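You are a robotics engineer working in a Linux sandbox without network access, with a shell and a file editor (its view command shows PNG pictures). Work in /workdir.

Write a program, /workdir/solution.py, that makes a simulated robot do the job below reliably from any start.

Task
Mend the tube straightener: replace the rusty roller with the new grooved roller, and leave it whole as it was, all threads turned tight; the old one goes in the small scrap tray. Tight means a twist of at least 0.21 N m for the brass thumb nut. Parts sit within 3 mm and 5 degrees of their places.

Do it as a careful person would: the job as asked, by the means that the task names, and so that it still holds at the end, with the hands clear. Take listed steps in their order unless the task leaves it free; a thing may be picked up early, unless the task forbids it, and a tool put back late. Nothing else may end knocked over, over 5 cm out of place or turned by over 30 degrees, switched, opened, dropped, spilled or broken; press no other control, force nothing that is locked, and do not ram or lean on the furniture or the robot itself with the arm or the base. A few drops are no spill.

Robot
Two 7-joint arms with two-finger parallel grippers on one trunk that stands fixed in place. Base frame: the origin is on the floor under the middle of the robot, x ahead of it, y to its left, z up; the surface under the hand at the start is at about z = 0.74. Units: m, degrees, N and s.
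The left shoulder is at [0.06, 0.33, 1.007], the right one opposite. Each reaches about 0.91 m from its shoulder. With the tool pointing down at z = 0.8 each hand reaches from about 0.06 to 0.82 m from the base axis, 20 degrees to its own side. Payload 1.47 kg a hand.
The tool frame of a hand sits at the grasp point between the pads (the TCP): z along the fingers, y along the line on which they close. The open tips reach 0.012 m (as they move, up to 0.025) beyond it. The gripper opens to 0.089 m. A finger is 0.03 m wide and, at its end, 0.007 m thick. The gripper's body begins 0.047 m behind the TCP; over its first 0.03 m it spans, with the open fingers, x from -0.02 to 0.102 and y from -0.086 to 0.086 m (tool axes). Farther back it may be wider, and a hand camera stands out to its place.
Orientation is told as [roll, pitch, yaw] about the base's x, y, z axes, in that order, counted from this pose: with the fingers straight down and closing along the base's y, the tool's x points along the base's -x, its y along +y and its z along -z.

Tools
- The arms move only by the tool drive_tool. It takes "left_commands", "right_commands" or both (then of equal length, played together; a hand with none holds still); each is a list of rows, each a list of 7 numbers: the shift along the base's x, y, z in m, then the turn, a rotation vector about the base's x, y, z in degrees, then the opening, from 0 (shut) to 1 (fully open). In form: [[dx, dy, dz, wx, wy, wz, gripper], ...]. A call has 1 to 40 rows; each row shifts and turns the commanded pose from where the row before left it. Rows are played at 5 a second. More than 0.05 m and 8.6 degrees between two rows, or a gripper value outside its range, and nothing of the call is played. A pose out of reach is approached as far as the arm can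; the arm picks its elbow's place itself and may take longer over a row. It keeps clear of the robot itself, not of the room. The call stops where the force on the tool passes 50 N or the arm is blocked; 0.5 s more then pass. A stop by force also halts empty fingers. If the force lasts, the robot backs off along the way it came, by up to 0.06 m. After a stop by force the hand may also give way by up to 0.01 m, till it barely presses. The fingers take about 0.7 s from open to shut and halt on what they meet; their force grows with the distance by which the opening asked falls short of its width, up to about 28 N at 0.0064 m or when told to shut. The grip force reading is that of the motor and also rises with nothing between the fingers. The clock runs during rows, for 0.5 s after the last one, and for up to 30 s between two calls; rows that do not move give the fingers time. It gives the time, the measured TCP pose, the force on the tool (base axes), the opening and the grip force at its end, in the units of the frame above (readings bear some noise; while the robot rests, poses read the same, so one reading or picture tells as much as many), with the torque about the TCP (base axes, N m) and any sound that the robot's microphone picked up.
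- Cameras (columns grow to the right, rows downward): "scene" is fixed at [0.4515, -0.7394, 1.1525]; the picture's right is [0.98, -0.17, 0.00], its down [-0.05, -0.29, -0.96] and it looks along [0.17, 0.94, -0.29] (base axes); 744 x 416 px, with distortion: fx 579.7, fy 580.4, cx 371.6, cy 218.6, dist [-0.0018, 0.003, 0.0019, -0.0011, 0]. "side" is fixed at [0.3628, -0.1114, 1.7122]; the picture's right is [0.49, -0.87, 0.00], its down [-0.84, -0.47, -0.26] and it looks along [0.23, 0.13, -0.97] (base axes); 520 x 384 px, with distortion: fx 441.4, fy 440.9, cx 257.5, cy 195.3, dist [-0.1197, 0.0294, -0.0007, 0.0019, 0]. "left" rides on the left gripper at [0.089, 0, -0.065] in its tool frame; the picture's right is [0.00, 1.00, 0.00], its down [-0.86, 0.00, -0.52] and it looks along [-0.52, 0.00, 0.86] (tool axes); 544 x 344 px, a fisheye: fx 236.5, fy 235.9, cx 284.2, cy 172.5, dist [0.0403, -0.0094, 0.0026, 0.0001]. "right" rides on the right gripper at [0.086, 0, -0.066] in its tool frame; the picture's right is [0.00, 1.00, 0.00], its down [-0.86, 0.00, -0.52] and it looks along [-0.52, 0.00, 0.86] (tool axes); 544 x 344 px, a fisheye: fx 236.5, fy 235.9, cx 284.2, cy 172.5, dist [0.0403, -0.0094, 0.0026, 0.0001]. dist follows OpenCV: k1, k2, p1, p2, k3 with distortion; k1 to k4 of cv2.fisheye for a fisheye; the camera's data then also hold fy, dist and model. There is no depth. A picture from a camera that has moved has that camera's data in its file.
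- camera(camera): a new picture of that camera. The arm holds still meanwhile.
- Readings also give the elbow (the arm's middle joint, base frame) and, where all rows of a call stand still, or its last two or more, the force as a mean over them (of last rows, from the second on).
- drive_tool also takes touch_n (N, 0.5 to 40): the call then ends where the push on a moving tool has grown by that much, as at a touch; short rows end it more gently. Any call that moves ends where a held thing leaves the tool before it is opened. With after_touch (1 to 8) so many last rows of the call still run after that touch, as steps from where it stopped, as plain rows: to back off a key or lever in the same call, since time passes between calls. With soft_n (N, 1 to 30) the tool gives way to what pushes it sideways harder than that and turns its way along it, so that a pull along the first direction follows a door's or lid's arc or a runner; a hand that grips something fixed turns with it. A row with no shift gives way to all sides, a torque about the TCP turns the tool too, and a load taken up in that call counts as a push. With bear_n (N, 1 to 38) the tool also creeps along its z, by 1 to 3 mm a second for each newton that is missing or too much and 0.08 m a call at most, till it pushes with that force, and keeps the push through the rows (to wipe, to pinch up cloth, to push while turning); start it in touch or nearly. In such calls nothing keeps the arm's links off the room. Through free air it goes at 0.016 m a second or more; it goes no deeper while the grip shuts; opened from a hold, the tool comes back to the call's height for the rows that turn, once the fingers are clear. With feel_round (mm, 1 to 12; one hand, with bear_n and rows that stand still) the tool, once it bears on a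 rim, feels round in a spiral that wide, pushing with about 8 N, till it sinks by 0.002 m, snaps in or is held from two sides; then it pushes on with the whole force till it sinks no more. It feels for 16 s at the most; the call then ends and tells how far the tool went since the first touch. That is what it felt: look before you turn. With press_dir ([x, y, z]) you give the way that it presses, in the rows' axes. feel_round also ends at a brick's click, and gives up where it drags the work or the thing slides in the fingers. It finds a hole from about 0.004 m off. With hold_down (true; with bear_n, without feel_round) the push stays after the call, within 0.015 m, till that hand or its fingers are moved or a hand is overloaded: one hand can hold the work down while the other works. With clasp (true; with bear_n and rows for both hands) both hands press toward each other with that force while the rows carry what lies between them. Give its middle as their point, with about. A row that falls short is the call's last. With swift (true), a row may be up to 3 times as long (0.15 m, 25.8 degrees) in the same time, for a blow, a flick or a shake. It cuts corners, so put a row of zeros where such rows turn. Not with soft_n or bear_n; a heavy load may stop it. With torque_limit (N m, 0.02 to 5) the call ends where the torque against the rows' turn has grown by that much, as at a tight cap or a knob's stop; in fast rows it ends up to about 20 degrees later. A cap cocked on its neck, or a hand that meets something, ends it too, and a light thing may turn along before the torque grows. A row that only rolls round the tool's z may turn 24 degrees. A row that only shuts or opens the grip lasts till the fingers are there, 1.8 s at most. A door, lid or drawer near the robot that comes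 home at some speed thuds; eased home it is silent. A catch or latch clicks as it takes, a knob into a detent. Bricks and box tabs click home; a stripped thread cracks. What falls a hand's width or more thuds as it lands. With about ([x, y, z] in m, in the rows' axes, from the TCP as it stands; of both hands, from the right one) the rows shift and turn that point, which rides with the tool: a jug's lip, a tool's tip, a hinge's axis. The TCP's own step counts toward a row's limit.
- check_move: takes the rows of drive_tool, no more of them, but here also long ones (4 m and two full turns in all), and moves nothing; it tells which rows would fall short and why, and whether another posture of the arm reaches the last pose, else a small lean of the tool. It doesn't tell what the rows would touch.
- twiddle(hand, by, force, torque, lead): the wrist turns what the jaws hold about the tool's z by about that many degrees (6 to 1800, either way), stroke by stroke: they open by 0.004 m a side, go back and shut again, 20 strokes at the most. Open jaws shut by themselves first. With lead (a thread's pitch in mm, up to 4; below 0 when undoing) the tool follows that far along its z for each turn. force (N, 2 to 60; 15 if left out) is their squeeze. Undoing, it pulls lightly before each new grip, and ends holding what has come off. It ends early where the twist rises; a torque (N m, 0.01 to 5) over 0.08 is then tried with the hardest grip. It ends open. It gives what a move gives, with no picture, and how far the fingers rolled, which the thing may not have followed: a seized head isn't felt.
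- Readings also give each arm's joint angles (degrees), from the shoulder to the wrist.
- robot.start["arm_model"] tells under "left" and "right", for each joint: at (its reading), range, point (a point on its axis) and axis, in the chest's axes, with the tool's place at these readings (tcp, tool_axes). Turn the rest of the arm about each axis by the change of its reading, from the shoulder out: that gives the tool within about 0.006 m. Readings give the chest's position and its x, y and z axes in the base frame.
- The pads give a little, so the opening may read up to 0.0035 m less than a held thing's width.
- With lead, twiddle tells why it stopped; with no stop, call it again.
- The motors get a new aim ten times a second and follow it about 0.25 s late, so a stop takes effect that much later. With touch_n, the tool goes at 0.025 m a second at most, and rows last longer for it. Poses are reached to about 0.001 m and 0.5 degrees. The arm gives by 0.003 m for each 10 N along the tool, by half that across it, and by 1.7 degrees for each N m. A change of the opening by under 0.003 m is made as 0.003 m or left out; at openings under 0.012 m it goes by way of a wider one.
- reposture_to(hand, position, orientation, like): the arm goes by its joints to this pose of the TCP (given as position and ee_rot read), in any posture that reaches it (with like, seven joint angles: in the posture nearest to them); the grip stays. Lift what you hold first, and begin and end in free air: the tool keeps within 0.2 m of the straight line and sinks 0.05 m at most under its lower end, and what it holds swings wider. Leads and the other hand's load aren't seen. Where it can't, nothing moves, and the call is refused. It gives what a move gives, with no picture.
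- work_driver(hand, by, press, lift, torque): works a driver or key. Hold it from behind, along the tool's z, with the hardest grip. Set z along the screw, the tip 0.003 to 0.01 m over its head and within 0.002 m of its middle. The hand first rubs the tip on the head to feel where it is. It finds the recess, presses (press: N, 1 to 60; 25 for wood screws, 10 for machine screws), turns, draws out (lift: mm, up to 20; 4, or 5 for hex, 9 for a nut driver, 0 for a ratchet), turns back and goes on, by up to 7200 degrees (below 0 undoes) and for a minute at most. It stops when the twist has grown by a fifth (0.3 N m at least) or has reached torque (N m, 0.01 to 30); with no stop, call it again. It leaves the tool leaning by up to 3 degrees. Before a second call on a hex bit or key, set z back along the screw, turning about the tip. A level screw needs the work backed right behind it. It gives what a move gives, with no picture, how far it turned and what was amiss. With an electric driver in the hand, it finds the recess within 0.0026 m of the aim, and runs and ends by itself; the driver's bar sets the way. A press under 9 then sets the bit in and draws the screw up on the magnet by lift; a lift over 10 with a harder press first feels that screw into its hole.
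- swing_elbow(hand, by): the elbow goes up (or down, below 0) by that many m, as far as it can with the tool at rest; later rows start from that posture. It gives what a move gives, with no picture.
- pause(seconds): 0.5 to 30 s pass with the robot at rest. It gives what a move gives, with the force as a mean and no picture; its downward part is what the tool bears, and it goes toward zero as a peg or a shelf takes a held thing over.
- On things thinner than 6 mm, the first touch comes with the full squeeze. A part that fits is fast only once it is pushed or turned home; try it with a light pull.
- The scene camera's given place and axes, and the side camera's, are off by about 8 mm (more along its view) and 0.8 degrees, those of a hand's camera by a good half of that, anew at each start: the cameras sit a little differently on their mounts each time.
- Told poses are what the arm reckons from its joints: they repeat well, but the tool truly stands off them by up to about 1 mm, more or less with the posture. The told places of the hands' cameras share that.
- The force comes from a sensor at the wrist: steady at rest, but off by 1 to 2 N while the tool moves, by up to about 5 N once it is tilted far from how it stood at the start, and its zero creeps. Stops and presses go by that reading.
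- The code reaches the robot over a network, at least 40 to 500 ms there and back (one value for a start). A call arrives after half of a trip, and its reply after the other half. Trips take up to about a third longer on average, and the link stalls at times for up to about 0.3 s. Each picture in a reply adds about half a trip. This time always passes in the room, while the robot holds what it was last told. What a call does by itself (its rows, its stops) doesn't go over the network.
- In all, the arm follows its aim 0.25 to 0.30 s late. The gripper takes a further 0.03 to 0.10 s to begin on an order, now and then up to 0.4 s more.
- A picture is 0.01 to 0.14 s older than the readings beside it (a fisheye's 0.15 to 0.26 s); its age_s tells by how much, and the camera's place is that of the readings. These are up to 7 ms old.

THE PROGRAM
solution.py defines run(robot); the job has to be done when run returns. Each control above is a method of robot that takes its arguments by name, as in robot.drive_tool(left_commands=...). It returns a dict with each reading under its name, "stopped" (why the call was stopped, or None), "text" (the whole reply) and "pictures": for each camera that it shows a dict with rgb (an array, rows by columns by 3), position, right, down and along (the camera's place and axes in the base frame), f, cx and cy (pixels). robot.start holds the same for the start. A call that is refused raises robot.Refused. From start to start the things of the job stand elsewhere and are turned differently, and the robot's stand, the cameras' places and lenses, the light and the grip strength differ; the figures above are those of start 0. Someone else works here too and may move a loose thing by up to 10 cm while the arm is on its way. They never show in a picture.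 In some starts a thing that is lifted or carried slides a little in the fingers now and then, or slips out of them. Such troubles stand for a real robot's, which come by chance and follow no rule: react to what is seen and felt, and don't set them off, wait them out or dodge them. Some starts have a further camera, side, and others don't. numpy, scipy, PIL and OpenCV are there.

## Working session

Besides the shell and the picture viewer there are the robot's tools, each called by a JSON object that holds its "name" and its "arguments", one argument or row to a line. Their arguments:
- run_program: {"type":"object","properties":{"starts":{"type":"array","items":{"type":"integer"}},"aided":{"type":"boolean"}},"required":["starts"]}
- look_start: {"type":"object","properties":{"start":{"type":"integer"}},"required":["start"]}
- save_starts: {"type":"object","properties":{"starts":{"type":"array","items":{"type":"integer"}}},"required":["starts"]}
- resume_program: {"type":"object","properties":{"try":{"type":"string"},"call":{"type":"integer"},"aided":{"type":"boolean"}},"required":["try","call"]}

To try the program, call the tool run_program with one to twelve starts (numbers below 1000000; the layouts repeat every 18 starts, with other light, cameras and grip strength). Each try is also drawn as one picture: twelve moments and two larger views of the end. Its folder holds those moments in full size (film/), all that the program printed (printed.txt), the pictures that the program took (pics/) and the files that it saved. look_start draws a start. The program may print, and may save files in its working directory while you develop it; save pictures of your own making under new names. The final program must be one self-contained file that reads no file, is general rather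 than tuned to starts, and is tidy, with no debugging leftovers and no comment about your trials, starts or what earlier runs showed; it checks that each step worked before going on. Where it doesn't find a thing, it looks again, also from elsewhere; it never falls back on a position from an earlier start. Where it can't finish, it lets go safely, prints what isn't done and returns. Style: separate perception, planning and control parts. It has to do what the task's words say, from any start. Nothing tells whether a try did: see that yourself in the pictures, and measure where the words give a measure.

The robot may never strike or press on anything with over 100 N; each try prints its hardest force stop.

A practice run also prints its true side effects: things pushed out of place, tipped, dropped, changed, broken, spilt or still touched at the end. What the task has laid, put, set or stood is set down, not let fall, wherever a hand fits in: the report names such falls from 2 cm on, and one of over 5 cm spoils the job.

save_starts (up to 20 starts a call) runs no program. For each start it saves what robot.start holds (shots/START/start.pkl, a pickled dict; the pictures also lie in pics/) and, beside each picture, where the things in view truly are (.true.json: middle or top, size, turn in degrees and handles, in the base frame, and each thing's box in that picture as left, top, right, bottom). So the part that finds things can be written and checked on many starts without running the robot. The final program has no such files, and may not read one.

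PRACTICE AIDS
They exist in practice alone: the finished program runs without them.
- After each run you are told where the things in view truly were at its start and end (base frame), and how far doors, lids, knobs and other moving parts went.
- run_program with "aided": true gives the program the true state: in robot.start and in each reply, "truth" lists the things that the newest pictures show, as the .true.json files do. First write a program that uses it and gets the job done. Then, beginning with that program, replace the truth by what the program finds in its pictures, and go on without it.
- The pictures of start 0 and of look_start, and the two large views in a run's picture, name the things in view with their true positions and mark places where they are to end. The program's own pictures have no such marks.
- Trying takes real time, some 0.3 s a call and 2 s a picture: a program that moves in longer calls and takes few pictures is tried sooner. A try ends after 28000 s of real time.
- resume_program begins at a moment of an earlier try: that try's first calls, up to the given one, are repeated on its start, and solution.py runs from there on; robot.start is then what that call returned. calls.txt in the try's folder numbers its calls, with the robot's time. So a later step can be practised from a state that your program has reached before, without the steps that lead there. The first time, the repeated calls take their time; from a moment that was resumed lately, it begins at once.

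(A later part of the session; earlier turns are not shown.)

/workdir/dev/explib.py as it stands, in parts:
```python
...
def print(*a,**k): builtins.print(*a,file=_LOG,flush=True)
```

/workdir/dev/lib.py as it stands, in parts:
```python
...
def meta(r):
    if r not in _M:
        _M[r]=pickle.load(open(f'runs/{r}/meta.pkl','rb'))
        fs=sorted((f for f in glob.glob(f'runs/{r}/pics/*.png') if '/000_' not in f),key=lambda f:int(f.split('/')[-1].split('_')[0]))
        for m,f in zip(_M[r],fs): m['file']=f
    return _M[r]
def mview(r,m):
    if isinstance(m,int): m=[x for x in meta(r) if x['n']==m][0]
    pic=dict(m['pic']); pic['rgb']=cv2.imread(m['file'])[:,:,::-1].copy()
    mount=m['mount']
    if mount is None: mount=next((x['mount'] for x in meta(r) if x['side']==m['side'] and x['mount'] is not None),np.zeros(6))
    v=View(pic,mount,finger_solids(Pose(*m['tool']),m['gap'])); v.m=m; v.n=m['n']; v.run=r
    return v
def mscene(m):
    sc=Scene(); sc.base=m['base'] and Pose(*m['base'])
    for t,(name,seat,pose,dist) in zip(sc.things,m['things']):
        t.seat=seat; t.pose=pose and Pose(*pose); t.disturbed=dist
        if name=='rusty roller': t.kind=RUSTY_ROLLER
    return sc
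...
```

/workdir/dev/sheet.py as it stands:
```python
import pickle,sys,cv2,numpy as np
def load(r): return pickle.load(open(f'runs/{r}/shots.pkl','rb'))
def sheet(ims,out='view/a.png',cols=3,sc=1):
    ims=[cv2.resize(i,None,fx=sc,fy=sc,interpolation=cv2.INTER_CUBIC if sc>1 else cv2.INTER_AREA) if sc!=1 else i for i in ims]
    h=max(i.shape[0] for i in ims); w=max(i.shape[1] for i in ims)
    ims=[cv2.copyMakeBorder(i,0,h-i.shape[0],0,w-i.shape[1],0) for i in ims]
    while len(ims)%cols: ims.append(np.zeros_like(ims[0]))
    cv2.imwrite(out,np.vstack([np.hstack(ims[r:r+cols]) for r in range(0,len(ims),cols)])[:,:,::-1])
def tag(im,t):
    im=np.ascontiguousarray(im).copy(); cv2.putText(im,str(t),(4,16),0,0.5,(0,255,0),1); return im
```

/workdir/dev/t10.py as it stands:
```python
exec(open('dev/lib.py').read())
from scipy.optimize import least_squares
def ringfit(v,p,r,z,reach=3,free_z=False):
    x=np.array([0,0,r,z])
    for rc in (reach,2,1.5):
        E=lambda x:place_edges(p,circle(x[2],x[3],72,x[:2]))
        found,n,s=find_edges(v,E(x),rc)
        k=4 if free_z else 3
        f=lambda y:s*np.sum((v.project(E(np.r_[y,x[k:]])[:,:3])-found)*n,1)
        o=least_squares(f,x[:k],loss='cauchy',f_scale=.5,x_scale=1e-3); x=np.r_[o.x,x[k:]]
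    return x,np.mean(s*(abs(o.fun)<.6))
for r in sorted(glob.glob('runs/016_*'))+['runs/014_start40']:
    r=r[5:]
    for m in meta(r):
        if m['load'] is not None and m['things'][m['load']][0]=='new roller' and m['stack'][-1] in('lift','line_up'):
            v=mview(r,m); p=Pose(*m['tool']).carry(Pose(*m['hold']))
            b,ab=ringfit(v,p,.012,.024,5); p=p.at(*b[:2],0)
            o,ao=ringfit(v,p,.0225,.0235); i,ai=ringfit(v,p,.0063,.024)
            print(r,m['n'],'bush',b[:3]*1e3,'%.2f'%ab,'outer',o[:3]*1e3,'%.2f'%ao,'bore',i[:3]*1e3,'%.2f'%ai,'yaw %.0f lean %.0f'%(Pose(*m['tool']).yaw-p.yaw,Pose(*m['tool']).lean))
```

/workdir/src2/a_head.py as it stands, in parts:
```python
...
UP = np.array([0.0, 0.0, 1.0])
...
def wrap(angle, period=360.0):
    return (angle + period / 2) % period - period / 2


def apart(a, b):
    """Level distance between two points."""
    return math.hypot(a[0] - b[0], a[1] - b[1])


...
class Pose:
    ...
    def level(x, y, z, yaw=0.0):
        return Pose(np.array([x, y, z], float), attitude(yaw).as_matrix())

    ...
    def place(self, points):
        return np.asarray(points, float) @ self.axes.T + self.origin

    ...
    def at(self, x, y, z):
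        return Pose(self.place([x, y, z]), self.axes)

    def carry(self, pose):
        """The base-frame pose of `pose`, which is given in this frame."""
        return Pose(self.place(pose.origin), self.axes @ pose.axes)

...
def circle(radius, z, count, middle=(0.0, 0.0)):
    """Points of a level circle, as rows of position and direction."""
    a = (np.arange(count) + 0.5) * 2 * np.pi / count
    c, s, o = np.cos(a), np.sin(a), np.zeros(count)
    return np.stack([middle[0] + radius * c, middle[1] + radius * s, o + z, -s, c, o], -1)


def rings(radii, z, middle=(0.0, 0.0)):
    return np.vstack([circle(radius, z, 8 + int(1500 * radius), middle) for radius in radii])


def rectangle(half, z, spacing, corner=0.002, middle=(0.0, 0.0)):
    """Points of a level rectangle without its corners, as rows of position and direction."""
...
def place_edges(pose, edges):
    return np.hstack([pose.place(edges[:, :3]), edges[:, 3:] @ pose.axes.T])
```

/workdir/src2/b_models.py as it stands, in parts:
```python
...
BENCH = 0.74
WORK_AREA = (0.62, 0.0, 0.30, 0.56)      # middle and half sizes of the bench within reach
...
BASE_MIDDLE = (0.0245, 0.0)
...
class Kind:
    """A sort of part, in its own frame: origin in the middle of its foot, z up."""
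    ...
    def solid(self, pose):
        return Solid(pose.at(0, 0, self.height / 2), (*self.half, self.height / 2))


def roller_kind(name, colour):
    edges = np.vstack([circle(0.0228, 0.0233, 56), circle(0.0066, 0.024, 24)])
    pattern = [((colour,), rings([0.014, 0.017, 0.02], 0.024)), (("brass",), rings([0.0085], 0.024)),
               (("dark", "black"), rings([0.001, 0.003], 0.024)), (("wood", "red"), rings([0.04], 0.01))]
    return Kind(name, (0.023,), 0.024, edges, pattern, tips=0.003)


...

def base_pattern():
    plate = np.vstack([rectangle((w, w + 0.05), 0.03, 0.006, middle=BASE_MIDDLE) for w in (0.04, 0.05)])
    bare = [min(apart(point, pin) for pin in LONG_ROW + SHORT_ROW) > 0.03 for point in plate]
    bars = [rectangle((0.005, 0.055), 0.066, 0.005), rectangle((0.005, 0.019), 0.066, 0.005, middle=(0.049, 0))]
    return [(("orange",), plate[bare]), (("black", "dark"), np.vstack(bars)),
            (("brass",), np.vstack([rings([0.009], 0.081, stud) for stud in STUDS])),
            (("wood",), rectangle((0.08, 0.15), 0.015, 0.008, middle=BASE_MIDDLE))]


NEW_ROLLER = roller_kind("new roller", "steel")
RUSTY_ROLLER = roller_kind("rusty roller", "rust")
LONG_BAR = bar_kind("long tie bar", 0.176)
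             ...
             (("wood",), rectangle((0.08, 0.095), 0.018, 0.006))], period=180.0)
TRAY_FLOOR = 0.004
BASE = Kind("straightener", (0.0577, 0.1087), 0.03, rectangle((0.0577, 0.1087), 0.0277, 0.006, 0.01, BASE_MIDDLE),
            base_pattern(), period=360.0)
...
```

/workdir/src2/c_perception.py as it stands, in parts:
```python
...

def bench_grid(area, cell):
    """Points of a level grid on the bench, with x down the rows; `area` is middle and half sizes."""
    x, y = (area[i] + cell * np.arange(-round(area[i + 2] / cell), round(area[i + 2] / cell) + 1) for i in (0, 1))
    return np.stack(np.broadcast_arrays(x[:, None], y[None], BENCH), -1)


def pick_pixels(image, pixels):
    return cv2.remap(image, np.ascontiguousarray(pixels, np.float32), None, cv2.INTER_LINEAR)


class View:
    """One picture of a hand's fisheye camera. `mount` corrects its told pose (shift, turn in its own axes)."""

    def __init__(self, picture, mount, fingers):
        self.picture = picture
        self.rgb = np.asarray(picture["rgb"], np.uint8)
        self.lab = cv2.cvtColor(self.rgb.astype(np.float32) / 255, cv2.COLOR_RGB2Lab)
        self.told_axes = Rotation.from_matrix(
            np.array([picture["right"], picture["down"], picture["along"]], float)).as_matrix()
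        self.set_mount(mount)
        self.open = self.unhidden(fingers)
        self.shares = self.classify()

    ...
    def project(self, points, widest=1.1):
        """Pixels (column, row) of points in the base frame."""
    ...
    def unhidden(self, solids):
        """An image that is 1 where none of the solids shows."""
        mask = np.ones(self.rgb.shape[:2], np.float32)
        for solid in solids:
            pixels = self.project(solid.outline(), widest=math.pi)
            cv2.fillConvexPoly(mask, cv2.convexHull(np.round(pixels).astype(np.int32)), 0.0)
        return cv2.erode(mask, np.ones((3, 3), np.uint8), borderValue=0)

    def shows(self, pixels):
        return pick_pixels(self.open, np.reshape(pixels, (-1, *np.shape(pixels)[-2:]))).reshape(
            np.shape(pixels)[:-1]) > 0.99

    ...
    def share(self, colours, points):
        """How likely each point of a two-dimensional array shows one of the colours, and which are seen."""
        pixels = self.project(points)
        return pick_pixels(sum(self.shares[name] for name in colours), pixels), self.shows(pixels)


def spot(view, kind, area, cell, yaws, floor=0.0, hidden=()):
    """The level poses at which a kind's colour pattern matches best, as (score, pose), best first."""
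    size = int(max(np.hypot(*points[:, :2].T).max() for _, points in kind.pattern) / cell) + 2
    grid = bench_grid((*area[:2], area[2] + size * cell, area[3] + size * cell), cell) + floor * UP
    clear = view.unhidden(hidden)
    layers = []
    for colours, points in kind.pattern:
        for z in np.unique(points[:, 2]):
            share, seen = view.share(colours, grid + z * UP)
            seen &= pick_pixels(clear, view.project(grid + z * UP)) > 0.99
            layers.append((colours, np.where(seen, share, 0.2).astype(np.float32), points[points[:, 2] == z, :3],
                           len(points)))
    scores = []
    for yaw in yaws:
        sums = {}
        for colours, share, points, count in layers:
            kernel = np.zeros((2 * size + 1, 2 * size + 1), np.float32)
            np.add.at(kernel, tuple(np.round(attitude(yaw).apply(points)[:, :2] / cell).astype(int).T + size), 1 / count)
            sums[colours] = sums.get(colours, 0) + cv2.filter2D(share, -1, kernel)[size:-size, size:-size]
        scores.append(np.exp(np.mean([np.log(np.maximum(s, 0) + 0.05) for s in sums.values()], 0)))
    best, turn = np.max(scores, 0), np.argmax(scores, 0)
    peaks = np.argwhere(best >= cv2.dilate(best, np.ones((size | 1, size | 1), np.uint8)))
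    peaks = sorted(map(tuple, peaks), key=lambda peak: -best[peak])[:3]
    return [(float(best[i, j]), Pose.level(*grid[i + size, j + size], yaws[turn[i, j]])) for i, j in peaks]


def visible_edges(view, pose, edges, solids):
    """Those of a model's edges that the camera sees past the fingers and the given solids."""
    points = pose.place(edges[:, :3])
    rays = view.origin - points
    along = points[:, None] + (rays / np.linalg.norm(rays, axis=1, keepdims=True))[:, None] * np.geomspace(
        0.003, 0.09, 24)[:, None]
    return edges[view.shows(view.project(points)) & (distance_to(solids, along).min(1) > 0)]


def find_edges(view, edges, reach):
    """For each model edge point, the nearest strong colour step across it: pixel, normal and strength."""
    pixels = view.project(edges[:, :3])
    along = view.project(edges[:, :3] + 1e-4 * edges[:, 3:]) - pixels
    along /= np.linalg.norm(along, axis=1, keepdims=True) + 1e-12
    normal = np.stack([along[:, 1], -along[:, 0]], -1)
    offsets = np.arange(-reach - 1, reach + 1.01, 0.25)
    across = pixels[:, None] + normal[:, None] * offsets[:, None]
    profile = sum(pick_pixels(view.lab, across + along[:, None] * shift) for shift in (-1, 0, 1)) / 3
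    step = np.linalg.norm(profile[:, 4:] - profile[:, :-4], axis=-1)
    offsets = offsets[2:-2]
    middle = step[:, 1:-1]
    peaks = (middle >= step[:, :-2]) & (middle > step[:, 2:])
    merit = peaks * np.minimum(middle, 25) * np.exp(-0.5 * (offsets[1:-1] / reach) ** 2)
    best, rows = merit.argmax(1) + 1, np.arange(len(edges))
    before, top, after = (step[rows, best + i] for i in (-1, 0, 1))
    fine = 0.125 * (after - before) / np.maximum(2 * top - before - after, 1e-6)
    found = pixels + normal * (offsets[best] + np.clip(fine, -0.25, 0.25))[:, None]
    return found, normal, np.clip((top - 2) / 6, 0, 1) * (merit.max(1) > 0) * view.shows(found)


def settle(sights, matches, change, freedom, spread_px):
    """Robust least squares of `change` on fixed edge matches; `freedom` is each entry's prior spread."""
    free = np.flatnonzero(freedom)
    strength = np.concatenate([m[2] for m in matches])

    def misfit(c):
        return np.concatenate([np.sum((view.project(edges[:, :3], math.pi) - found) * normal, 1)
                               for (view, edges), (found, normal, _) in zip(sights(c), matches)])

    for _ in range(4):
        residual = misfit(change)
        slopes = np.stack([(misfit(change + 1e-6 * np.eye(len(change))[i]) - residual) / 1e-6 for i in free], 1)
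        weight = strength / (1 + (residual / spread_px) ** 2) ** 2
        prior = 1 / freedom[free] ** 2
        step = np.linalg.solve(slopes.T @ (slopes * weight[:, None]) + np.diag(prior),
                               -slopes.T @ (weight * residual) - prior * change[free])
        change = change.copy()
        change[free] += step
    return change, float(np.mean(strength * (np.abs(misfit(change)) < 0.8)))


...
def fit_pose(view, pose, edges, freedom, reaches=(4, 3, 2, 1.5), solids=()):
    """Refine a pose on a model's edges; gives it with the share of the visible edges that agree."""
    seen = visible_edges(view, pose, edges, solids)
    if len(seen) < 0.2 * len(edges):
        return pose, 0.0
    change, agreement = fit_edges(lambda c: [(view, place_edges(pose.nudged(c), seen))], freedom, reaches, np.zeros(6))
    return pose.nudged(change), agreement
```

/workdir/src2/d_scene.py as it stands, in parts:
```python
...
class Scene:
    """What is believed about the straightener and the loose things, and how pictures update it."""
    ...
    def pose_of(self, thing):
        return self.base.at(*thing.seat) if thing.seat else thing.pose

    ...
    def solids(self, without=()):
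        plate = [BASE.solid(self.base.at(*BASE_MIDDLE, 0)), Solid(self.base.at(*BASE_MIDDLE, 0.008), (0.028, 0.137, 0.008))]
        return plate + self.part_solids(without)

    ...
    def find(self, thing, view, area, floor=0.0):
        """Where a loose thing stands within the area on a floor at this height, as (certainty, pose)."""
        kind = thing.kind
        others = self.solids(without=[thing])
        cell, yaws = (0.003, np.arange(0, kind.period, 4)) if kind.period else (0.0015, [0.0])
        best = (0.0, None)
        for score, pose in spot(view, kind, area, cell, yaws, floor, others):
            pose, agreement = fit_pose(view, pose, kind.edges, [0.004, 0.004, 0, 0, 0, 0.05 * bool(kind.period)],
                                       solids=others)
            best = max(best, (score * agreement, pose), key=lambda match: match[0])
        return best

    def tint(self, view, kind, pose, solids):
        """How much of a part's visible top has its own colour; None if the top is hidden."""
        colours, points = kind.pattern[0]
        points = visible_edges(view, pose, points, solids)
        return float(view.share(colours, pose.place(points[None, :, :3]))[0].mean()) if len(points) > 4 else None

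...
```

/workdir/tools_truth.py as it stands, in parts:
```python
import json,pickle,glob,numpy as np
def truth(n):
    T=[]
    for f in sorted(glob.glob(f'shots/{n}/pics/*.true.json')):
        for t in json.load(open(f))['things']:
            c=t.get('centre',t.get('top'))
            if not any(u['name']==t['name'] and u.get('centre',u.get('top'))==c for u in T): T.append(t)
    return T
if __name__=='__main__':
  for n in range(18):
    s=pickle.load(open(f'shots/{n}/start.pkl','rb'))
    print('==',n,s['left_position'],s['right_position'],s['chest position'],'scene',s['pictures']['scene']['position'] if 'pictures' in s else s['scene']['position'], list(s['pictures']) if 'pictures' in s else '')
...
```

View /workdir/view/a.png

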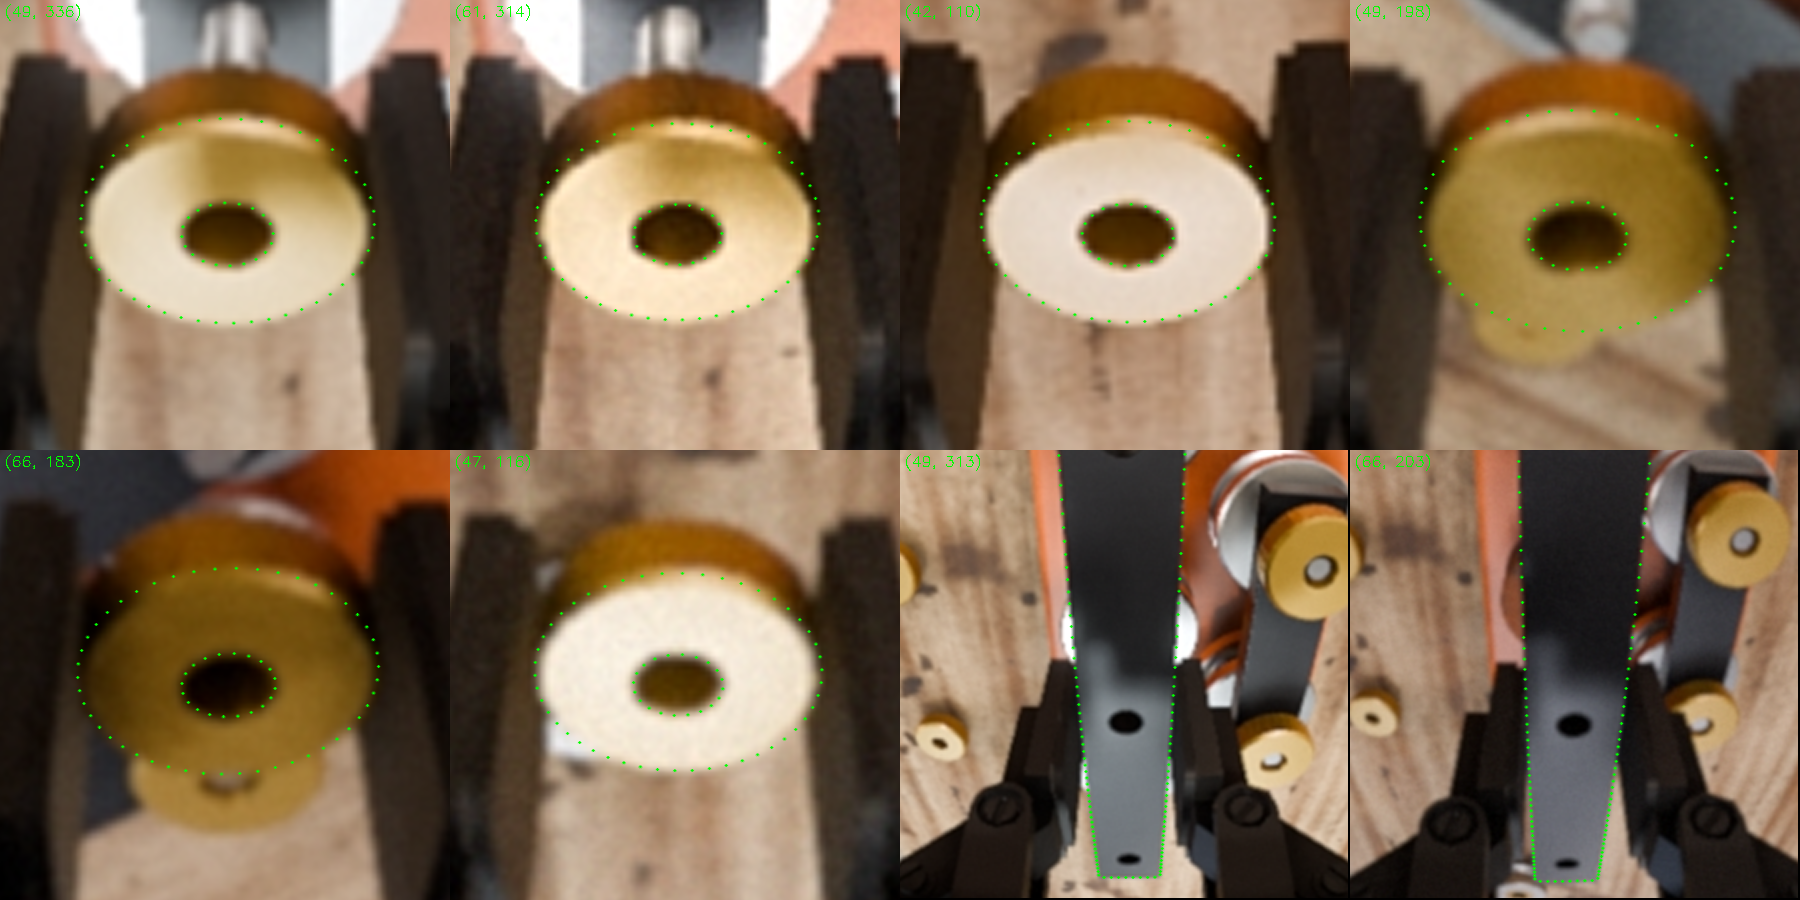

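```bash
cd /workdir; cat > dev/t10b.py <<'E'
exec(open('dev/t10.py').read().split('for r in sorted')[0])
for r in sorted(glob.glob('runs/016_*'))[:8]:
    r=r[5:]
    for m in meta(r):
        if m['load'] is not None and m['things'][m['load']][0]=='long tie bar' and m['stack'][-1] in('lift','line_up'):
            v=mview(r,m); p=Pose(*m['tool']).carry(Pose(*m['hold']))
            p,a=fit_pose(v,p,LONG_BAR.edges,[.003,.003,.0002,0,0,.03])
            print(r,m['n'],*['%s %.2f'%(x[:3]*1e3,a) for x,a in [ringfit(v,p.at(0,y,0),.0043,.01,4) for y in(-.072,0,.072)]])
E
python dev/t10b.py
cat > dev/t11.py <<'E'
exec(open('dev/lib.py').read())
import time
def tensor(lab):
    gx,gy=(cv2.Sobel(lab,-1,i,1-i,scale=1/8) for i in(1,0))
    return np.stack([(gx*gx-gy*gy).sum(-1),2*(gx*gy).sum(-1),(gx*gx+gy*gy).sum(-1)],-1)
def field(v,grid,clear,C):
    px=v.project(grid); t=tensor(pick_pixels(v.sm,px)); e=pick_pixels(v.T[...,2],px)
    w=e/(e+C*C)*(pick_pixels(clear,px)>.99)/(t[...,2]+1e-6)
    return -t[...,0]*w,t[...,1]*w      # grid rows = x : (gx2-gy2), 2gxgy
def corr(f,edges,cell,size):
    out=0; ij=tuple(np.round(edges[:,:2]/cell).astype(int).T+size); nx,ny=edges[:,4],-edges[:,3]
    for im,w in zip(f,(nx*nx-ny*ny,2*nx*ny)):
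        k=np.zeros((2*size+1,)*2,np.float32); np.add.at(k,ij,w/len(edges)); out=out+cv2.filter2D(im,-1,k)
    return out
R=dict(roller=(.024,[.0228,.012,.0064]),nut=(.015,[.01485,.0046]))
rows=[]
for r in sorted(glob.glob('runs/016_*')):
    r=r[5:]; M=meta(r); sc0=mscene(M[9])
    for m in M:
        v=mview(r,m); v.sm=cv2.GaussianBlur(v.lab,(0,0),.6); v.T=tensor(v.sm); sc=mscene(m if m['n']>40 else M[9])
        if m['n']<=40:
            for t,s in zip(sc.things,Scene().things): t.seat=s.seat
        hid=[BASE.solid(sc.base.at(*BASE_MIDDLE,0))]+[t.kind.solid(sc.pose_of(t)) for t in sc.things if t.seat]
        if m['load'] is not None: hid.append(sc.things[m['load']].kind.solid(Pose(*m['tool']).carry(Pose(*m['hold']))))
        clear=v.unhidden(hid)*v.open
        for name,(z,radii) in R.items():
            cell=.0012; grid=bench_grid(WORK_AREA,cell)+z*UP; f=field(v,grid,clear,3.0)
            S=np.array([corr(f,circle(q,0,120),cell,22) for q in radii])
            tot=S.mean(0); pk=np.argwhere((tot>=cv2.dilate(tot,np.ones((21,21),np.uint8)))&(tot>.15))
            tr=[np.array(t['centre']) for t in m['truth'] if 'centre' in t and name in t['name'] and abs(t['centre'][2]-BENCH-z/2)<.002]
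            for p in tr:
                top=p+z/2*UP; vis=(pick_pixels(clear,v.project(top+circle(radii[0],0,24)[None,:,:3]))>.99).mean()
                d=np.linalg.norm(grid[...,:2]-p[:2],axis=-1)<.004
                if d.any():
                    i=np.unravel_index(np.argmax(np.where(d,tot,-9)),tot.shape); rows.append((name,1,r,m['n'],vis,np.linalg.norm(top-v.origin),grid[i][:2],S[:,i[0],i[1]]))
            for i,j in pk:
                if all(apart(grid[i,j],p)>.012 for p in tr): rows.append((name,0,r,m['n'],1,np.linalg.norm(grid[i,j]-v.origin),grid[i,j][:2],S[:,i,j]))
pickle.dump(rows,open('/tmp/rows.pkl','wb'))
E
time python dev/t11.py
```

```text
016_start42 221 [-0.04 -0.96  4.13] 1.00 [ 0.01 -0.33  4.36] 1.00 [ 0.01 -0.04  4.27] 0.81
016_start47 209 [ 0.18 -1.17  3.55] 0.92 [-0.08 -0.38  4.03] 1.00 [-0.07 -0.19  4.37] 0.41
016_start49 218 [-0.07 -0.02  4.41] 0.51 [0.05 0.6  4.16] 0.90 [0.12 1.04 3.52] 0.96
016_start49 308 [-0.04 -1.09  3.85] 1.00 [-0.02 -0.38  4.33] 0.76 [0.   0.   4.34] 0.91
016_start49 313 [ 0.01 -1.01  3.83] 1.00 [-0.04 -0.55  4.24] 1.00 [ 0.   -0.18  4.45] 0.53
016_start50 203 [ 0.01 -0.63  4.21] 1.00 [-0.08 -0.11  4.49] 1.00 [0.11 0.1  4.28] 0.73
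016_start52 206 [-0.03 -0.09  4.25] 0.65 [0.01 0.13 4.42] 1.00 [0.08 0.38 3.96] 1.00
016_start54 209 [-0.06 -1.12  4.28] 1.00 [-0.03 -0.09  4.49] 0.96 [-0.01  0.13  4.3 ] 0.94
016_start55 203 [-0.02 -1.26  4.11] 1.00 [-0.04 -0.69  4.44] 1.00 [-0.01 -0.19  4.34] 0.70
016_start56 206 [-0.11  0.01  4.33] 0.73 [0.02 0.34 4.51] 1.00 [-0.05  0.94  4.09] 1.00bash:  3524 Killed                     python dev/t11.py

real	1m39.006s
user	0m58.402s
sys	0m15.715s
```

```bash
cd /workdir; sed -i 's/grid\[i\]\[:2\],S\[:,i\[0\],i\[1\]\]/grid[i][:2].copy(),S[:,i[0],i[1]].copy()/; s/grid\[i,j\]\[:2\],S\[:,i,j\]/grid[i,j][:2].copy(),S[:,i,j].copy()/' dev/t11.py; time python dev/t11.py; cat > dev/t12.py <<'E'
import pickle,numpy as np
np.set_printoptions(precision=2,suppress=True,linewidth=160)
rows=pickle.load(open('/tmp/rows.pkl','rb'))
for name in('roller','nut'):
    T=[r for r in rows if r[0]==name and r[1] and r[4]>.7]; F=[r for r in rows if r[0]==name and not r[1]]
    for lab,f in dict(mean=lambda s:s.mean(),outer=lambda s:s[0],geo=lambda s:np.sqrt(max(s[0],0)*max(s[1:].max(),0)),geo2=lambda s:np.sqrt(max(s[0],0)*max(s[1:].mean(),0))).items():
        print(name,lab,'false top',np.sort([f(r[7]) for r in F])[::-1][[0,1,2,5,10,30]])
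        for lo,hi in((0,.22),(.22,.3),(.3,.4),(.4,1)):
            x=[f(r[7]) for r in T if lo<=r[5]<hi]; print('    true d',lo,hi,len(x),np.percentile(x,[0,5,25,50,90]))
    f=lambda s:np.sqrt(max(s[0],0)*max(s[1:].max(),0))
    for r in sorted(F,key=lambda r:-f(r[7]))[:6]: print('  F',r[2:4],round(r[5],2),r[6],r[7])
    for r in sorted([r for r in T if r[5]<.3],key=lambda r:f(r[7]))[:6]: print('  T',r[2:4],round(r[4],2),round(r[5],2),r[6],r[7])
E
python dev/t12.py
```

```text
roller mean false top [0.87 0.86 0.81 0.78 0.76 0.58]
    true d 0 0.22 60 [0.61 0.61 0.66 0.7  0.87]
    true d 0.22 0.3 85 [0.25 0.75 0.82 0.83 0.87]
    true d 0.3 0.4 49 [0.25 0.71 0.78 0.81 0.85]
    true d 0.4 1 11 [0.61 0.63 0.68 0.71 0.8 ]
roller outer false top [0.84 0.83 0.83 0.81 0.71 0.43]
    true d 0 0.22 60 [0.5  0.68 0.79 0.89 0.91]
    true d 0.22 0.3 85 [0.18 0.66 0.71 0.75 0.83]
    true d 0.3 0.4 49 [0.45 0.55 0.69 0.75 0.86]
    true d 0.4 1 11 [0.47 0.48 0.57 0.66 0.78]
roller geo false top [0.86 0.86 0.85 0.83 0.78 0.44]
    true d 0 0.22 60 [0.65 0.78 0.85 0.91 0.93]
    true d 0.22 0.3 85 [0.25 0.77 0.81 0.82 0.87]
    true d 0.3 0.4 49 [0.34 0.66 0.76 0.8  0.89]
    true d 0.4 1 11 [0.61 0.62 0.67 0.76 0.83]
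roller geo2 false top [0.83 0.82 0.81 0.79 0.76 0.41]
    true d 0 0.22 60 [0.58 0.65 0.7  0.73 0.85]
    true d 0.22 0.3 85 [0.23 0.74 0.79 0.81 0.85]
    true d 0.3 0.4 49 [0.25 0.65 0.75 0.79 0.85]
    true d 0.4 1 11 [0.57 0.59 0.64 0.71 0.78]
  F ('016_start61', 278) 0.22 [0.63 0.18] [0.81 0.69 0.92]
  F ('016_start61', 286) 0.22 [0.63 0.18] [0.81 0.69 0.92]
  F ('016_start49', 296) 0.33 [0.56 0.26] [0.83 0.63 0.87]
  F ('016_start61', 274) 0.32 [0.63 0.18] [0.8  0.59 0.9 ]
  F ('016_start61', 268) 0.31 [0.63 0.18] [0.82 0.61 0.86]
  F ('016_start49', 285) 0.21 [0.56 0.26] [0.73 0.93 0.96]
  T ('016_start47', 14) 1.0 0.23 [ 0.44 -0.13] [0.18 0.35 0.21]
  T ('016_start47', 18) 0.83 0.27 [ 0.44 -0.13] [0.22 0.51 0.25]
  T ('016_start64', 229) 0.71 0.2 [ 0.48 -0.06] [0.52 0.49 0.83]
  T ('016_start64', 10) 0.71 0.18 [ 0.48 -0.06] [0.5  0.85 0.9 ]
  T ('016_start47', 37) 1.0 0.29 [ 0.44 -0.13] [0.65 0.77 0.82]
  T ('016_start52', 41) 0.83 0.23 [0.77 0.02] [0.6  0.83 0.91]
nut mean false top [0.83 0.83 0.83 0.81 0.8  0.77]
    true d 0 0.22 82 [0.76 0.82 0.85 0.88 0.92]
    true d 0.22 0.3 156 [0.74 0.8  0.85 0.87 0.95]
    true d 0.3 0.4 14 [0.72 0.74 0.8  0.88 0.93]
    true d 0.4 1 3 [0.32 0.33 0.38 0.45 0.48]
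nut outer false top [0.78 0.76 0.75 0.75 0.74 0.69]
    true d 0 0.22 82 [0.68 0.74 0.8  0.83 0.89]
    true d 0.22 0.3 156 [0.56 0.69 0.78 0.83 0.94]
    true d 0.3 0.4 14 [0.51 0.58 0.74 0.84 0.92]
    true d 0.4 1 3 [0.4  0.4  0.41 0.42 0.44]
nut geo false top [0.83 0.83 0.83 0.8  0.8  0.77]
    true d 0 0.22 82 [0.76 0.81 0.85 0.88 0.91]
    true d 0.22 0.3 156 [0.72 0.79 0.85 0.87 0.95]
    true d 0.3 0.4 14 [0.69 0.73 0.8  0.88 0.93]
    true d 0.4 1 3 [0.31 0.32 0.38 0.45 0.48]
nut geo2 false top [0.83 0.83 0.83 0.8  0.8  0.77]
    true d 0 0.22 82 [0.76 0.81 0.85 0.88 0.91]
    true d 0.22 0.3 156 [0.72 0.79 0.85 0.87 0.95]
    true d 0.3 0.4 14 [0.69 0.73 0.8  0.88 0.93]
    true d 0.4 1 3 [0.31 0.32 0.38 0.45 0.48]
  F ('016_start54', 29) 0.27 [ 0.71 -0.12] [0.76 0.9 ]
  F ('016_start54', 25) 0.32 [ 0.71 -0.12] [0.75 0.92]
  F ('016_start56', 25) 0.38 [ 0.77 -0.2 ] [0.73 0.93]
  F ('016_start50', 6) 0.34 [0.71 0.02] [0.73 0.92]
  F ('016_start54', 110) 0.34 [ 0.71 -0.13] [0.74 0.89]
  F ('016_start50', 25) 0.35 [0.71 0.02] [0.74 0.87]
  T ('016_start47', 221) 0.83 0.27 [ 0.46 -0.03] [0.61 0.87]
  T ('016_start49', 323) 0.75 0.26 [ 0.51 -0.08] [0.56 0.95]
  T ('016_start61', 301) 0.75 0.26 [ 0.51 -0.17] [0.57 0.94]
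  T ('016_start54', 206) 0.75 0.25 [ 0.46 -0.17] [0.64 0.88]
  T ('016_start64', 264) 1.0 0.11 [ 0.46 -0.15] [0.68 0.83]
  T ('016_start55', 195) 0.83 0.28 [ 0.46 -0.22] [0.66 0.89]
real	3m28.981s
user	3m19.098s
sys	0m5.950s
```

```bash
cd /workdir; cp -r src2 src2_v1; python - <<'E'
import re
s=open('src2/b_models.py').read()
a=s.index('def roller_kind'); b=s.index('def base_pattern')
s=s[:a]+'''def roller_kind(name, colours):
    edges = np.vstack([circle(0.0228, 0.0233, 48), circle(0.01195, 0.024, 40), circle(0.0064, 0.024, 16)])
    return Kind(name, (0.023,), 0.024, edges, [(colours, rings([0.015, 0.018, 0.021], 0.024))], tips=0.003)


def bar_kind(name, length, holes):
    edges = np.vstack([rectangle((0.0119, length / 2 - 0.0001), 0.01, 0.003),
                       *[circle(0.0043, 0.01, 20, (0.0, y)) for y in holes]])
    pattern = [(("black", "dark", "steel"), rectangle((0.008, length / 2 - 0.004), 0.01, 0.004))]
    return Kind(name, (0.012, length / 2), 0.01, edges, pattern, tips=0.0018, period=180.0)


'''+s[b:]
a=s.index('NEW_ROLLER = '); b=s.index('TRAY_FLOOR')
s=s[:a]+'''NEW_ROLLER = roller_kind("new roller", ("steel", "brass", "wood", "black"))
RUSTY_ROLLER = roller_kind("rusty roller", ("rust", "dark", "red", "orange"))
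LONG_BAR = bar_kind("long tie bar", 0.176, (-0.072, 0.0, 0.072))
SHORT_BAR = bar_kind("short tie bar", 0.104, ())
NUT = Kind("thumb nut", (0.015,), 0.015, np.vstack([circle(0.01485, 0.0142, 48), circle(0.0046, 0.015, 24)]),
           [(("brass", "steel", "wood"), rings([0.0075, 0.01, 0.0125], 0.015))], tips=0.003)
TRAY = Kind("scrap tray", (0.06, 0.075), 0.036, rectangle((0.06, 0.075), 0.0355, 0.005, 0.012),
            [(("red", "orange"), np.vstack([rectangle((0.054, 0.069), z, 0.006) for z in (0.005, 0.035)])),
             (("red",), rectangle((0.056, 0.071), 0.03, 0.006))], period=180.0)
'''+s[b:]
open('src2/b_models.py','w').write(s)

s=open('src2/c_perception.py').read()
s=s.replace('''class View:''','''def edge_tensor(image):
    """Per pixel, the colour gradient as a vector of twice its angle (so without its sign), and its energy."""
    across, down = (cv2.Sobel(image, -1, i, 1 - i, scale=1 / 8) for i in (1, 0))
    return np.stack([across ** 2 - down ** 2, 2 * across * down], -1).sum(-2), np.sum(across ** 2 + down ** 2, -1)


def doubled(across, down):
    """Unit vectors turned to twice their angle."""
    return np.stack([across ** 2 - down ** 2, 2 * across * down], -1)


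class View:''')
s=s.replace('''    return np.stack([across ** 2 - down ** 2, 2 * across * down], -1).sum(-2), np.sum(across ** 2 + down ** 2, -1)


def doubled(across, down):
    """Unit vectors turned to twice their angle."""
    return np.stack([across ** 2 - down ** 2, 2 * across * down], -1)
''','''    return doubled(across, down).sum(-2), np.sum(across ** 2 + down ** 2, -1)
''').replace('''def edge_tensor''','''def doubled(across, down):
    """Vectors of twice the angle, in which opposite directions are the same."""
    return np.stack([across ** 2 - down ** 2, 2 * across * down], -1)


def edge_tensor''').replace('''"""Per pixel, the colour gradient as a vector of twice its angle (so without its sign), and its energy."""''','''"""Per pixel, the doubled colour gradient and its energy."""''')
s=s.replace('''        self.told_axes =''','''        self.smooth = cv2.GaussianBlur(self.lab, (0, 0), 0.6)
        direction, energy = edge_tensor(self.smooth)
        self.edge_field = direction / (energy + FAINT_EDGE ** 2)[..., None]
        self.told_axes =''')
s=s.replace('''

def bench_grid''','''FAINT_EDGE = 3.0     # colour step a pixel (Lab) at which an edge counts half


def bench_grid''',1)
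a=s.index('def spot('); b=s.index('def visible_edges')
s=s[:a]+'''    def level_edges(self, grid):
        """The edge field as it would lie on a level grid."""
        pixels = self.project(grid)
        direction, energy = edge_tensor(pick_pixels(self.smooth, pixels))
        strength = np.linalg.norm(pick_pixels(self.edge_field, pixels), axis=-1)
        return direction * (strength / (energy + 1e-6))[..., None]


def spot(view, kind, area, cell, yaws, floor=0.0, hidden=()):
    """The level poses at which a kind's colours and edges match best, as (score, pose), best first."""
    size = int(max(np.hypot(*points[:, :2].T).max() for _, points in [*kind.pattern, (None, kind.edges)]) / cell) + 2
    grid = bench_grid((*area[:2], area[2] + size * cell, area[3] + size * cell), cell) + floor * UP
    clear = view.unhidden(hidden) * view.open

    def seen(z):
        return pick_pixels(clear, view.project(grid + z * UP)) > 0.99

    def gather(image, points, weights):
        kernel = np.zeros((2 * size + 1, 2 * size + 1), np.float32)
        np.add.at(kernel, tuple(np.round(points[:, :2] / cell).astype(int).T + size), weights)
        return cv2.filter2D(np.float32(image), -1, kernel)[size:-size, size:-size]

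    shares = [{z: np.where(seen(z), view.share(colours, grid + z * UP), 0.2) for z in np.unique(points[:, 2])}
              for colours, points in kind.pattern]
    top = np.median(kind.edges[:, 2])
    field = view.level_edges(grid + top * UP) * seen(top)[..., None]
    scores = []
    for yaw in yaws:
        turned = Pose.level(0, 0, 0, yaw)
        edges = place_edges(turned, kind.edges)
        normals = doubled(edges[:, 3], -edges[:, 4]) / len(edges)
        layers = [sum(gather(field[..., i], edges, normals[:, i]) for i in (0, 1))]
        for (_, points), images in zip(kind.pattern, shares):
            layers.append(sum(gather(image, turned.place(points[points[:, 2] == z, :3]), 1 / len(points))
                              for z, image in images.items()))
        scores.append(np.exp(np.mean(np.log(np.maximum(layers, 0) + 0.05), 0)))
    best, turn = np.max(scores, 0), np.argmax(scores, 0)
    peaks = np.argwhere(best >= cv2.dilate(best, np.ones((size | 1, size | 1), np.uint8)))
    peaks = sorted(map(tuple, peaks), key=lambda peak: -best[peak])[:3]
    return [(float(best[i, j]), Pose.level(*grid[i + size, j + size], yaws[turn[i, j]])) for i, j in peaks]


'''+s[b:]
s=s.replace('''        """How likely each point of a two-dimensional array shows one of the colours, and which are seen."""
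        pixels = self.project(points)
        return pick_pixels(sum(self.shares[name] for name in colours), pixels), self.shows(pixels)


''','''        """How likely each point of a two-dimensional array shows one of the colours."""
        return pick_pixels(sum(self.shares[name] for name in colours), self.project(points))

''')
s=s.replace('''    return found, normal, np.clip((top - 2) / 6, 0, 1) * (merit.max(1) > 0) * view.shows(found)''','''    alike = np.sum(pick_pixels(view.edge_field, found[None])[0] * doubled(*normal.T), -1)
    return found, normal, np.maximum(alike, 0) * (merit.max(1) > 0) * view.shows(found)''')
s=s.replace("np.abs(misfit(change)) < 0.8","np.abs(misfit(change)) < 1.0")
open('src2/c_perception.py','w').write(s)
s=open('src2/d_scene.py').read()
s=s.replace("pose.place(points[None, :, :3]))[0].mean())","pose.place(points[None, :, :3])).mean())")
s=s.replace("(0.0015, [0.0])","(0.0012, [0.0])")
open('src2/d_scene.py','w').write(s)
E
cat > dev/t13.py <<'E'
# evaluate find() on logged views: rows (kind,true?,run,n,visible share,distance,xy,(score,agreement),err)
exec(open('dev/lib.py').read())
rows=[]; runs=[r[5:] for r in sorted(glob.glob('runs/016_*'))][int(sys.argv[1])::2]
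for r in runs:
    M=meta(r)
    for m in M:
        if m['stack'][-1] in('lift','take') and m['n']%2: continue
        v=mview(r,m); sc=mscene(m if m['n']>40 else M[9])
        if m['n']<=40:
            for t,s in zip(sc.things,Scene().things): t.seat=s.seat
        hid=sc.solids(without=[t for t in sc.things if not t.seat])
        if m['load'] is not None: hid.append(sc.things[m['load']].kind.solid(Pose(*m['tool']).carry(Pose(*m['hold']))))
        for kind,name in((NEW_ROLLER,'grooved'),(NUT,'brass'),(LONG_BAR,'long'),(TRAY,'small'),(RUSTY_ROLLER,'rusty')):
            if kind in(NUT,LONG_BAR,RUSTY_ROLLER) and m['n']<200: continue
            floor=TRAY_FLOOR if kind is RUSTY_ROLLER else 0
            tr=[Pose.level(*t['centre'][:2],BENCH+floor,t['yaw']+90) for t in m['truth'] if 'centre' in t and t['name'].startswith(name) and abs(t['foot_top_z'][0]-BENCH-floor)<.002]
            cell,yaws=(0.003,np.arange(0,180,4)) if kind.period else (0.0012,[0.0]); C=[]
            for s,p in spot(v,kind,WORK_AREA,cell,yaws,floor,hid):
                p,a=fit_pose(v,p,kind.edges,[.004,.004,0,0,0,.05*bool(kind.period)],solids=hid); C.append((s,a,p))
            for t in tr:
                vis=len(visible_edges(v,t,kind.edges,hid))/len(kind.edges); c=[c for c in C if apart(c[2].origin,t.origin)<.012]
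                rows.append((kind.name,1,r,m['n'],vis,np.linalg.norm(t.origin-v.origin),t.origin[:2].copy(),np.array(c[0][:2] if c else(0,0)),(apart(c[0][2].origin,t.origin)*1e3,wrap(c[0][2].yaw-t.yaw,180)*bool(kind.period)) if c else (np.nan,np.nan)))
            for s,a,p in C:
                if all(apart(p.origin,t.origin)>=.012 for t in tr):
                    near=min([t for t in m['truth'] if 'centre' in t],key=lambda t:apart(t['centre'],p.origin))
                    rows.append((kind.name,0,r,m['n'],1,np.linalg.norm(p.origin-v.origin),p.origin[:2].copy(),np.array((s,a)),near['name'] if apart(near['centre'],p.origin)<.03 else ''))
pickle.dump(rows,open(f'/tmp/rows{sys.argv[1]}.pkl','wb'))
E
cat > dev/t14.py <<'E'
import pickle,numpy as np
np.set_printoptions(precision=2,suppress=True,linewidth=160)
rows=pickle.load(open('/tmp/rows0.pkl','rb'))+pickle.load(open('/tmp/rows1.pkl','rb'))
f=lambda s:s[0]*s[1]
for name in sorted({r[0] for r in rows}):
    T=[r for r in rows if r[0]==name and r[1] and r[4]>.7]; F=[r for r in rows if r[0]==name and not r[1]]
    print(name)
    for lo,hi in((0,.25),(.25,.35),(.35,1)):
        x=[r for r in T if lo<=r[5]<hi]
        if x: print('    true d',lo,hi,len(x),np.percentile([f(r[7]) for r in x],[0,5,25,50,90]),'err',np.nanpercentile([abs(np.array(r[8])) for r in x],[50,95,100],axis=0).T.ravel())
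    for r in sorted([r for r in F if r[8]],key=lambda r:-f(r[7]))[:3]+sorted([r for r in F if not r[8]],key=lambda r:-f(r[7]))[:3]: print('  F',r[2][9:],r[3],round(r[5],2),r[6],r[7],r[8])
    for r in sorted([r for r in T if r[5]<.35],key=lambda r:f(r[7]))[:4]: print('  T',r[2][9:],r[3],round(r[4],2),round(r[5],2),r[6],r[7],np.array(r[8]))
E
export OMP_NUM_THREADS=1; time (python dev/t13.py 0 & python dev/t13.py 1; wait); python dev/t14.py
```

```text
Still running in the background as job /tmp/bash_jobs.1000/6a7eef65f702 (pid 3568).
```

```bash
cat /tmp/bash_jobs.1000/6a7eef65f702/stdout /tmp/bash_jobs.1000/6a7eef65f702/stderr
```

```text
long tie bar
    true d 0 0.25 2 [0.65 0.65 0.67 0.68 0.71] err [0.4  0.56 0.58 0.23 0.32 0.33]
    true d 0.25 0.35 19 [0.25 0.44 0.5  0.62 0.68] err [1.21 2.35 2.96 0.27 0.77 3.78]
    true d 0.35 1 11 [0.46 0.53 0.61 0.63 0.72] err [1.31 1.92 1.94 0.14 0.31 0.39]
  F 64 201 0.41 [ 0.87 -0.18] [0.5  0.21] leaflet
  F 66 239 0.22 [ 0.54 -0.43] [0.22 0.14] grooved roller
  F 66 271 0.22 [ 0.53 -0.43] [0.23 0.13] grooved roller
  F 42 233 0.36 [ 0.46 -0.41] [0.66 0.51] 
  F 49 282 0.4 [0.86 0.15] [0.51 0.64] 
  F 56 222 0.63 [0.32 0.51] [0.56 0.57] 
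  T 66 215 0.74 0.31 [0.46 0.04] [0.61 0.4 ] [2.96 3.78]
  T 47 221 0.82 0.35 [ 0.6  -0.35] [0.77 0.6 ] [ 1.96 -0.02]
  T 61 264 0.75 0.31 [0.51 0.09] [0.64 0.77] [ 1.41 -0.41]
  T 61 232 0.71 0.32 [0.51 0.09] [0.65 0.76] [ 2.28 -0.25]
new roller
    true d 0 0.25 70 [0.   0.17 0.51 0.59 0.79] err [1.03 1.68 8.99 0.   0.   0.  ]
    true d 0.25 0.35 98 [0.   0.48 0.66 0.72 0.8 ] err [1.16 3.04 7.82 0.   0.   0.  ]
    true d 0.35 1 40 [0.   0.29 0.45 0.54 0.72] err [2.43 5.18 9.41 0.   0.   0.  ]
  F 61 278 0.24 [0.63 0.18] [0.92 0.78] small scrap tray
  F 61 286 0.24 [0.63 0.18] [0.92 0.78] small scrap tray
  F 49 269 0.25 [0.56 0.26] [0.78 0.8 ] rusty roller
  F 55 207 0.47 [ 0.48 -0.3 ] [0.66 0.47] 
  F 47 237 0.43 [ 0.45 -0.1 ] [0.59 0.42] 
  F 50 250 0.51 [ 0.52 -0.37] [0.65 0.37] 
  T 49 262 0.84 0.14 [ 0.76 -0.11] [0 0] [nan nan]
  T 49 282 0.82 0.13 [0.51 0.11] [0 0] [nan nan]
  T 61 256 0.82 0.13 [ 0.72 -0.25] [0 0] [nan nan]
  T 64 232 1.0 0.26 [ 0.48 -0.06] [0 0] [nan nan]
rusty roller
    true d 0 0.25 4 [0.   0.   0.   0.   0.53] err [0.3 0.3 0.3 0.  0.  0. ]
    true d 0.25 0.35 5 [0.56 0.56 0.56 0.57 0.61] err [1.65 2.18 2.27 0.   0.   0.  ]
    true d 0.35 1 10 [0.45 0.46 0.5  0.5  0.52] err [1.92 2.94 2.99 0.   0.   0.  ]
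  F 61 291 0.34 [ 0.88 -0.11] [0.57 0.42] leaflet
  F 61 201 0.35 [ 0.87 -0.1 ] [0.59 0.4 ] leaflet
  F 62 201 0.4 [ 0.9  -0.13] [0.48 0.45] leaflet
  F 61 251 0.29 [ 0.84 -0.26] [0.54 0.44] 
  F 64 201 0.42 [ 0.86 -0.23] [0.58 0.37] 
  F 50 293 0.61 [0.87 0.08] [0.56 0.36] 
  T 49 269 0.86 0.25 [0.56 0.26] [0 0] [nan nan]
  T 61 278 1.0 0.23 [0.63 0.18] [0 0] [nan nan]
  T 61 286 1.0 0.23 [0.63 0.18] [0 0] [nan nan]
  T 61 264 1.0 0.32 [0.63 0.18] [0.86 0.64] [ 2.27 -0.  ]
scrap tray
    true d 0 0.25 20 [0.43 0.44 0.53 0.56 0.62] err [1.1  2.03 2.12 0.31 0.51 0.52]
    true d 0.25 0.35 34 [0.   0.   0.61 0.68 0.83] err [1.22 3.05 6.74 0.46 1.38 1.6 ]
    true d 0.35 1 33 [0.   0.19 0.46 0.66 0.81] err [ 2.    9.75 10.81  0.32  2.57  2.96]
  F 62 18 0.35 [0.54 0.13] [0.9  0.67] small scrap tray
  F 47 6 0.34 [0.52 0.17] [0.84 0.66] small scrap tray
  F 47 10 0.34 [0.51 0.17] [0.72 0.6 ] small scrap tray
  F 54 25 0.4 [0.57 0.18] [0.45 0.81] 
  F 64 272 0.31 [0.66 0.18] [0.44 0.81] 
  F 54 29 0.3 [0.55 0.17] [0.44 0.8 ] 
  T 47 6 1.0 0.35 [0.51 0.18] [0 0] [nan nan]
  T 47 10 0.78 0.35 [0.51 0.18] [0 0] [nan nan]
  T 62 18 1.0 0.34 [0.54 0.11] [0 0] [nan nan]
  T 66 18 0.78 0.34 [0.63 0.13] [0 0] [nan nan]
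thumb nut
    true d 0 0.25 79 [0.   0.56 0.66 0.78 0.86] err [1.08 1.81 3.32 0.   0.   0.  ]
    true d 0.25 0.35 128 [0.   0.   0.63 0.75 0.95] err [1.19 2.33 2.79 0.   0.   0.  ]
    true d 0.35 1 16 [0.   0.   0.   0.   0.58] err [2.78 5.14 5.64 0.   0.   0.  ]
  F 47 273 0.42 [0.52 0.2 ] [0.88 0.54] rusty roller
  F 47 249 0.42 [0.52 0.2 ] [0.88 0.54] rusty roller
  F 47 281 0.42 [0.52 0.2 ] [0.89 0.51] rusty roller
  F 61 251 0.31 [ 0.86 -0.26] [0.68 0.52] 
  F 49 257 0.24 [ 0.89 -0.09] [0.7  0.48] 
  F 61 297 0.38 [ 0.92 -0.08] [0.7  0.47] 
  T 42 205 1.0 0.27 [ 0.46 -0.18] [0 0] [nan nan]
  T 49 202 1.0 0.27 [0.51 0.03] [0 0] [nan nan]
  T 49 222 1.0 0.29 [ 0.51 -0.07] [0 0] [nan nan]
  T 49 238 1.0 0.27 [0.51 0.03] [0 0] [nan nan]

real	12m8.018s
user	21m25.780s
sys	0m24.691s
```

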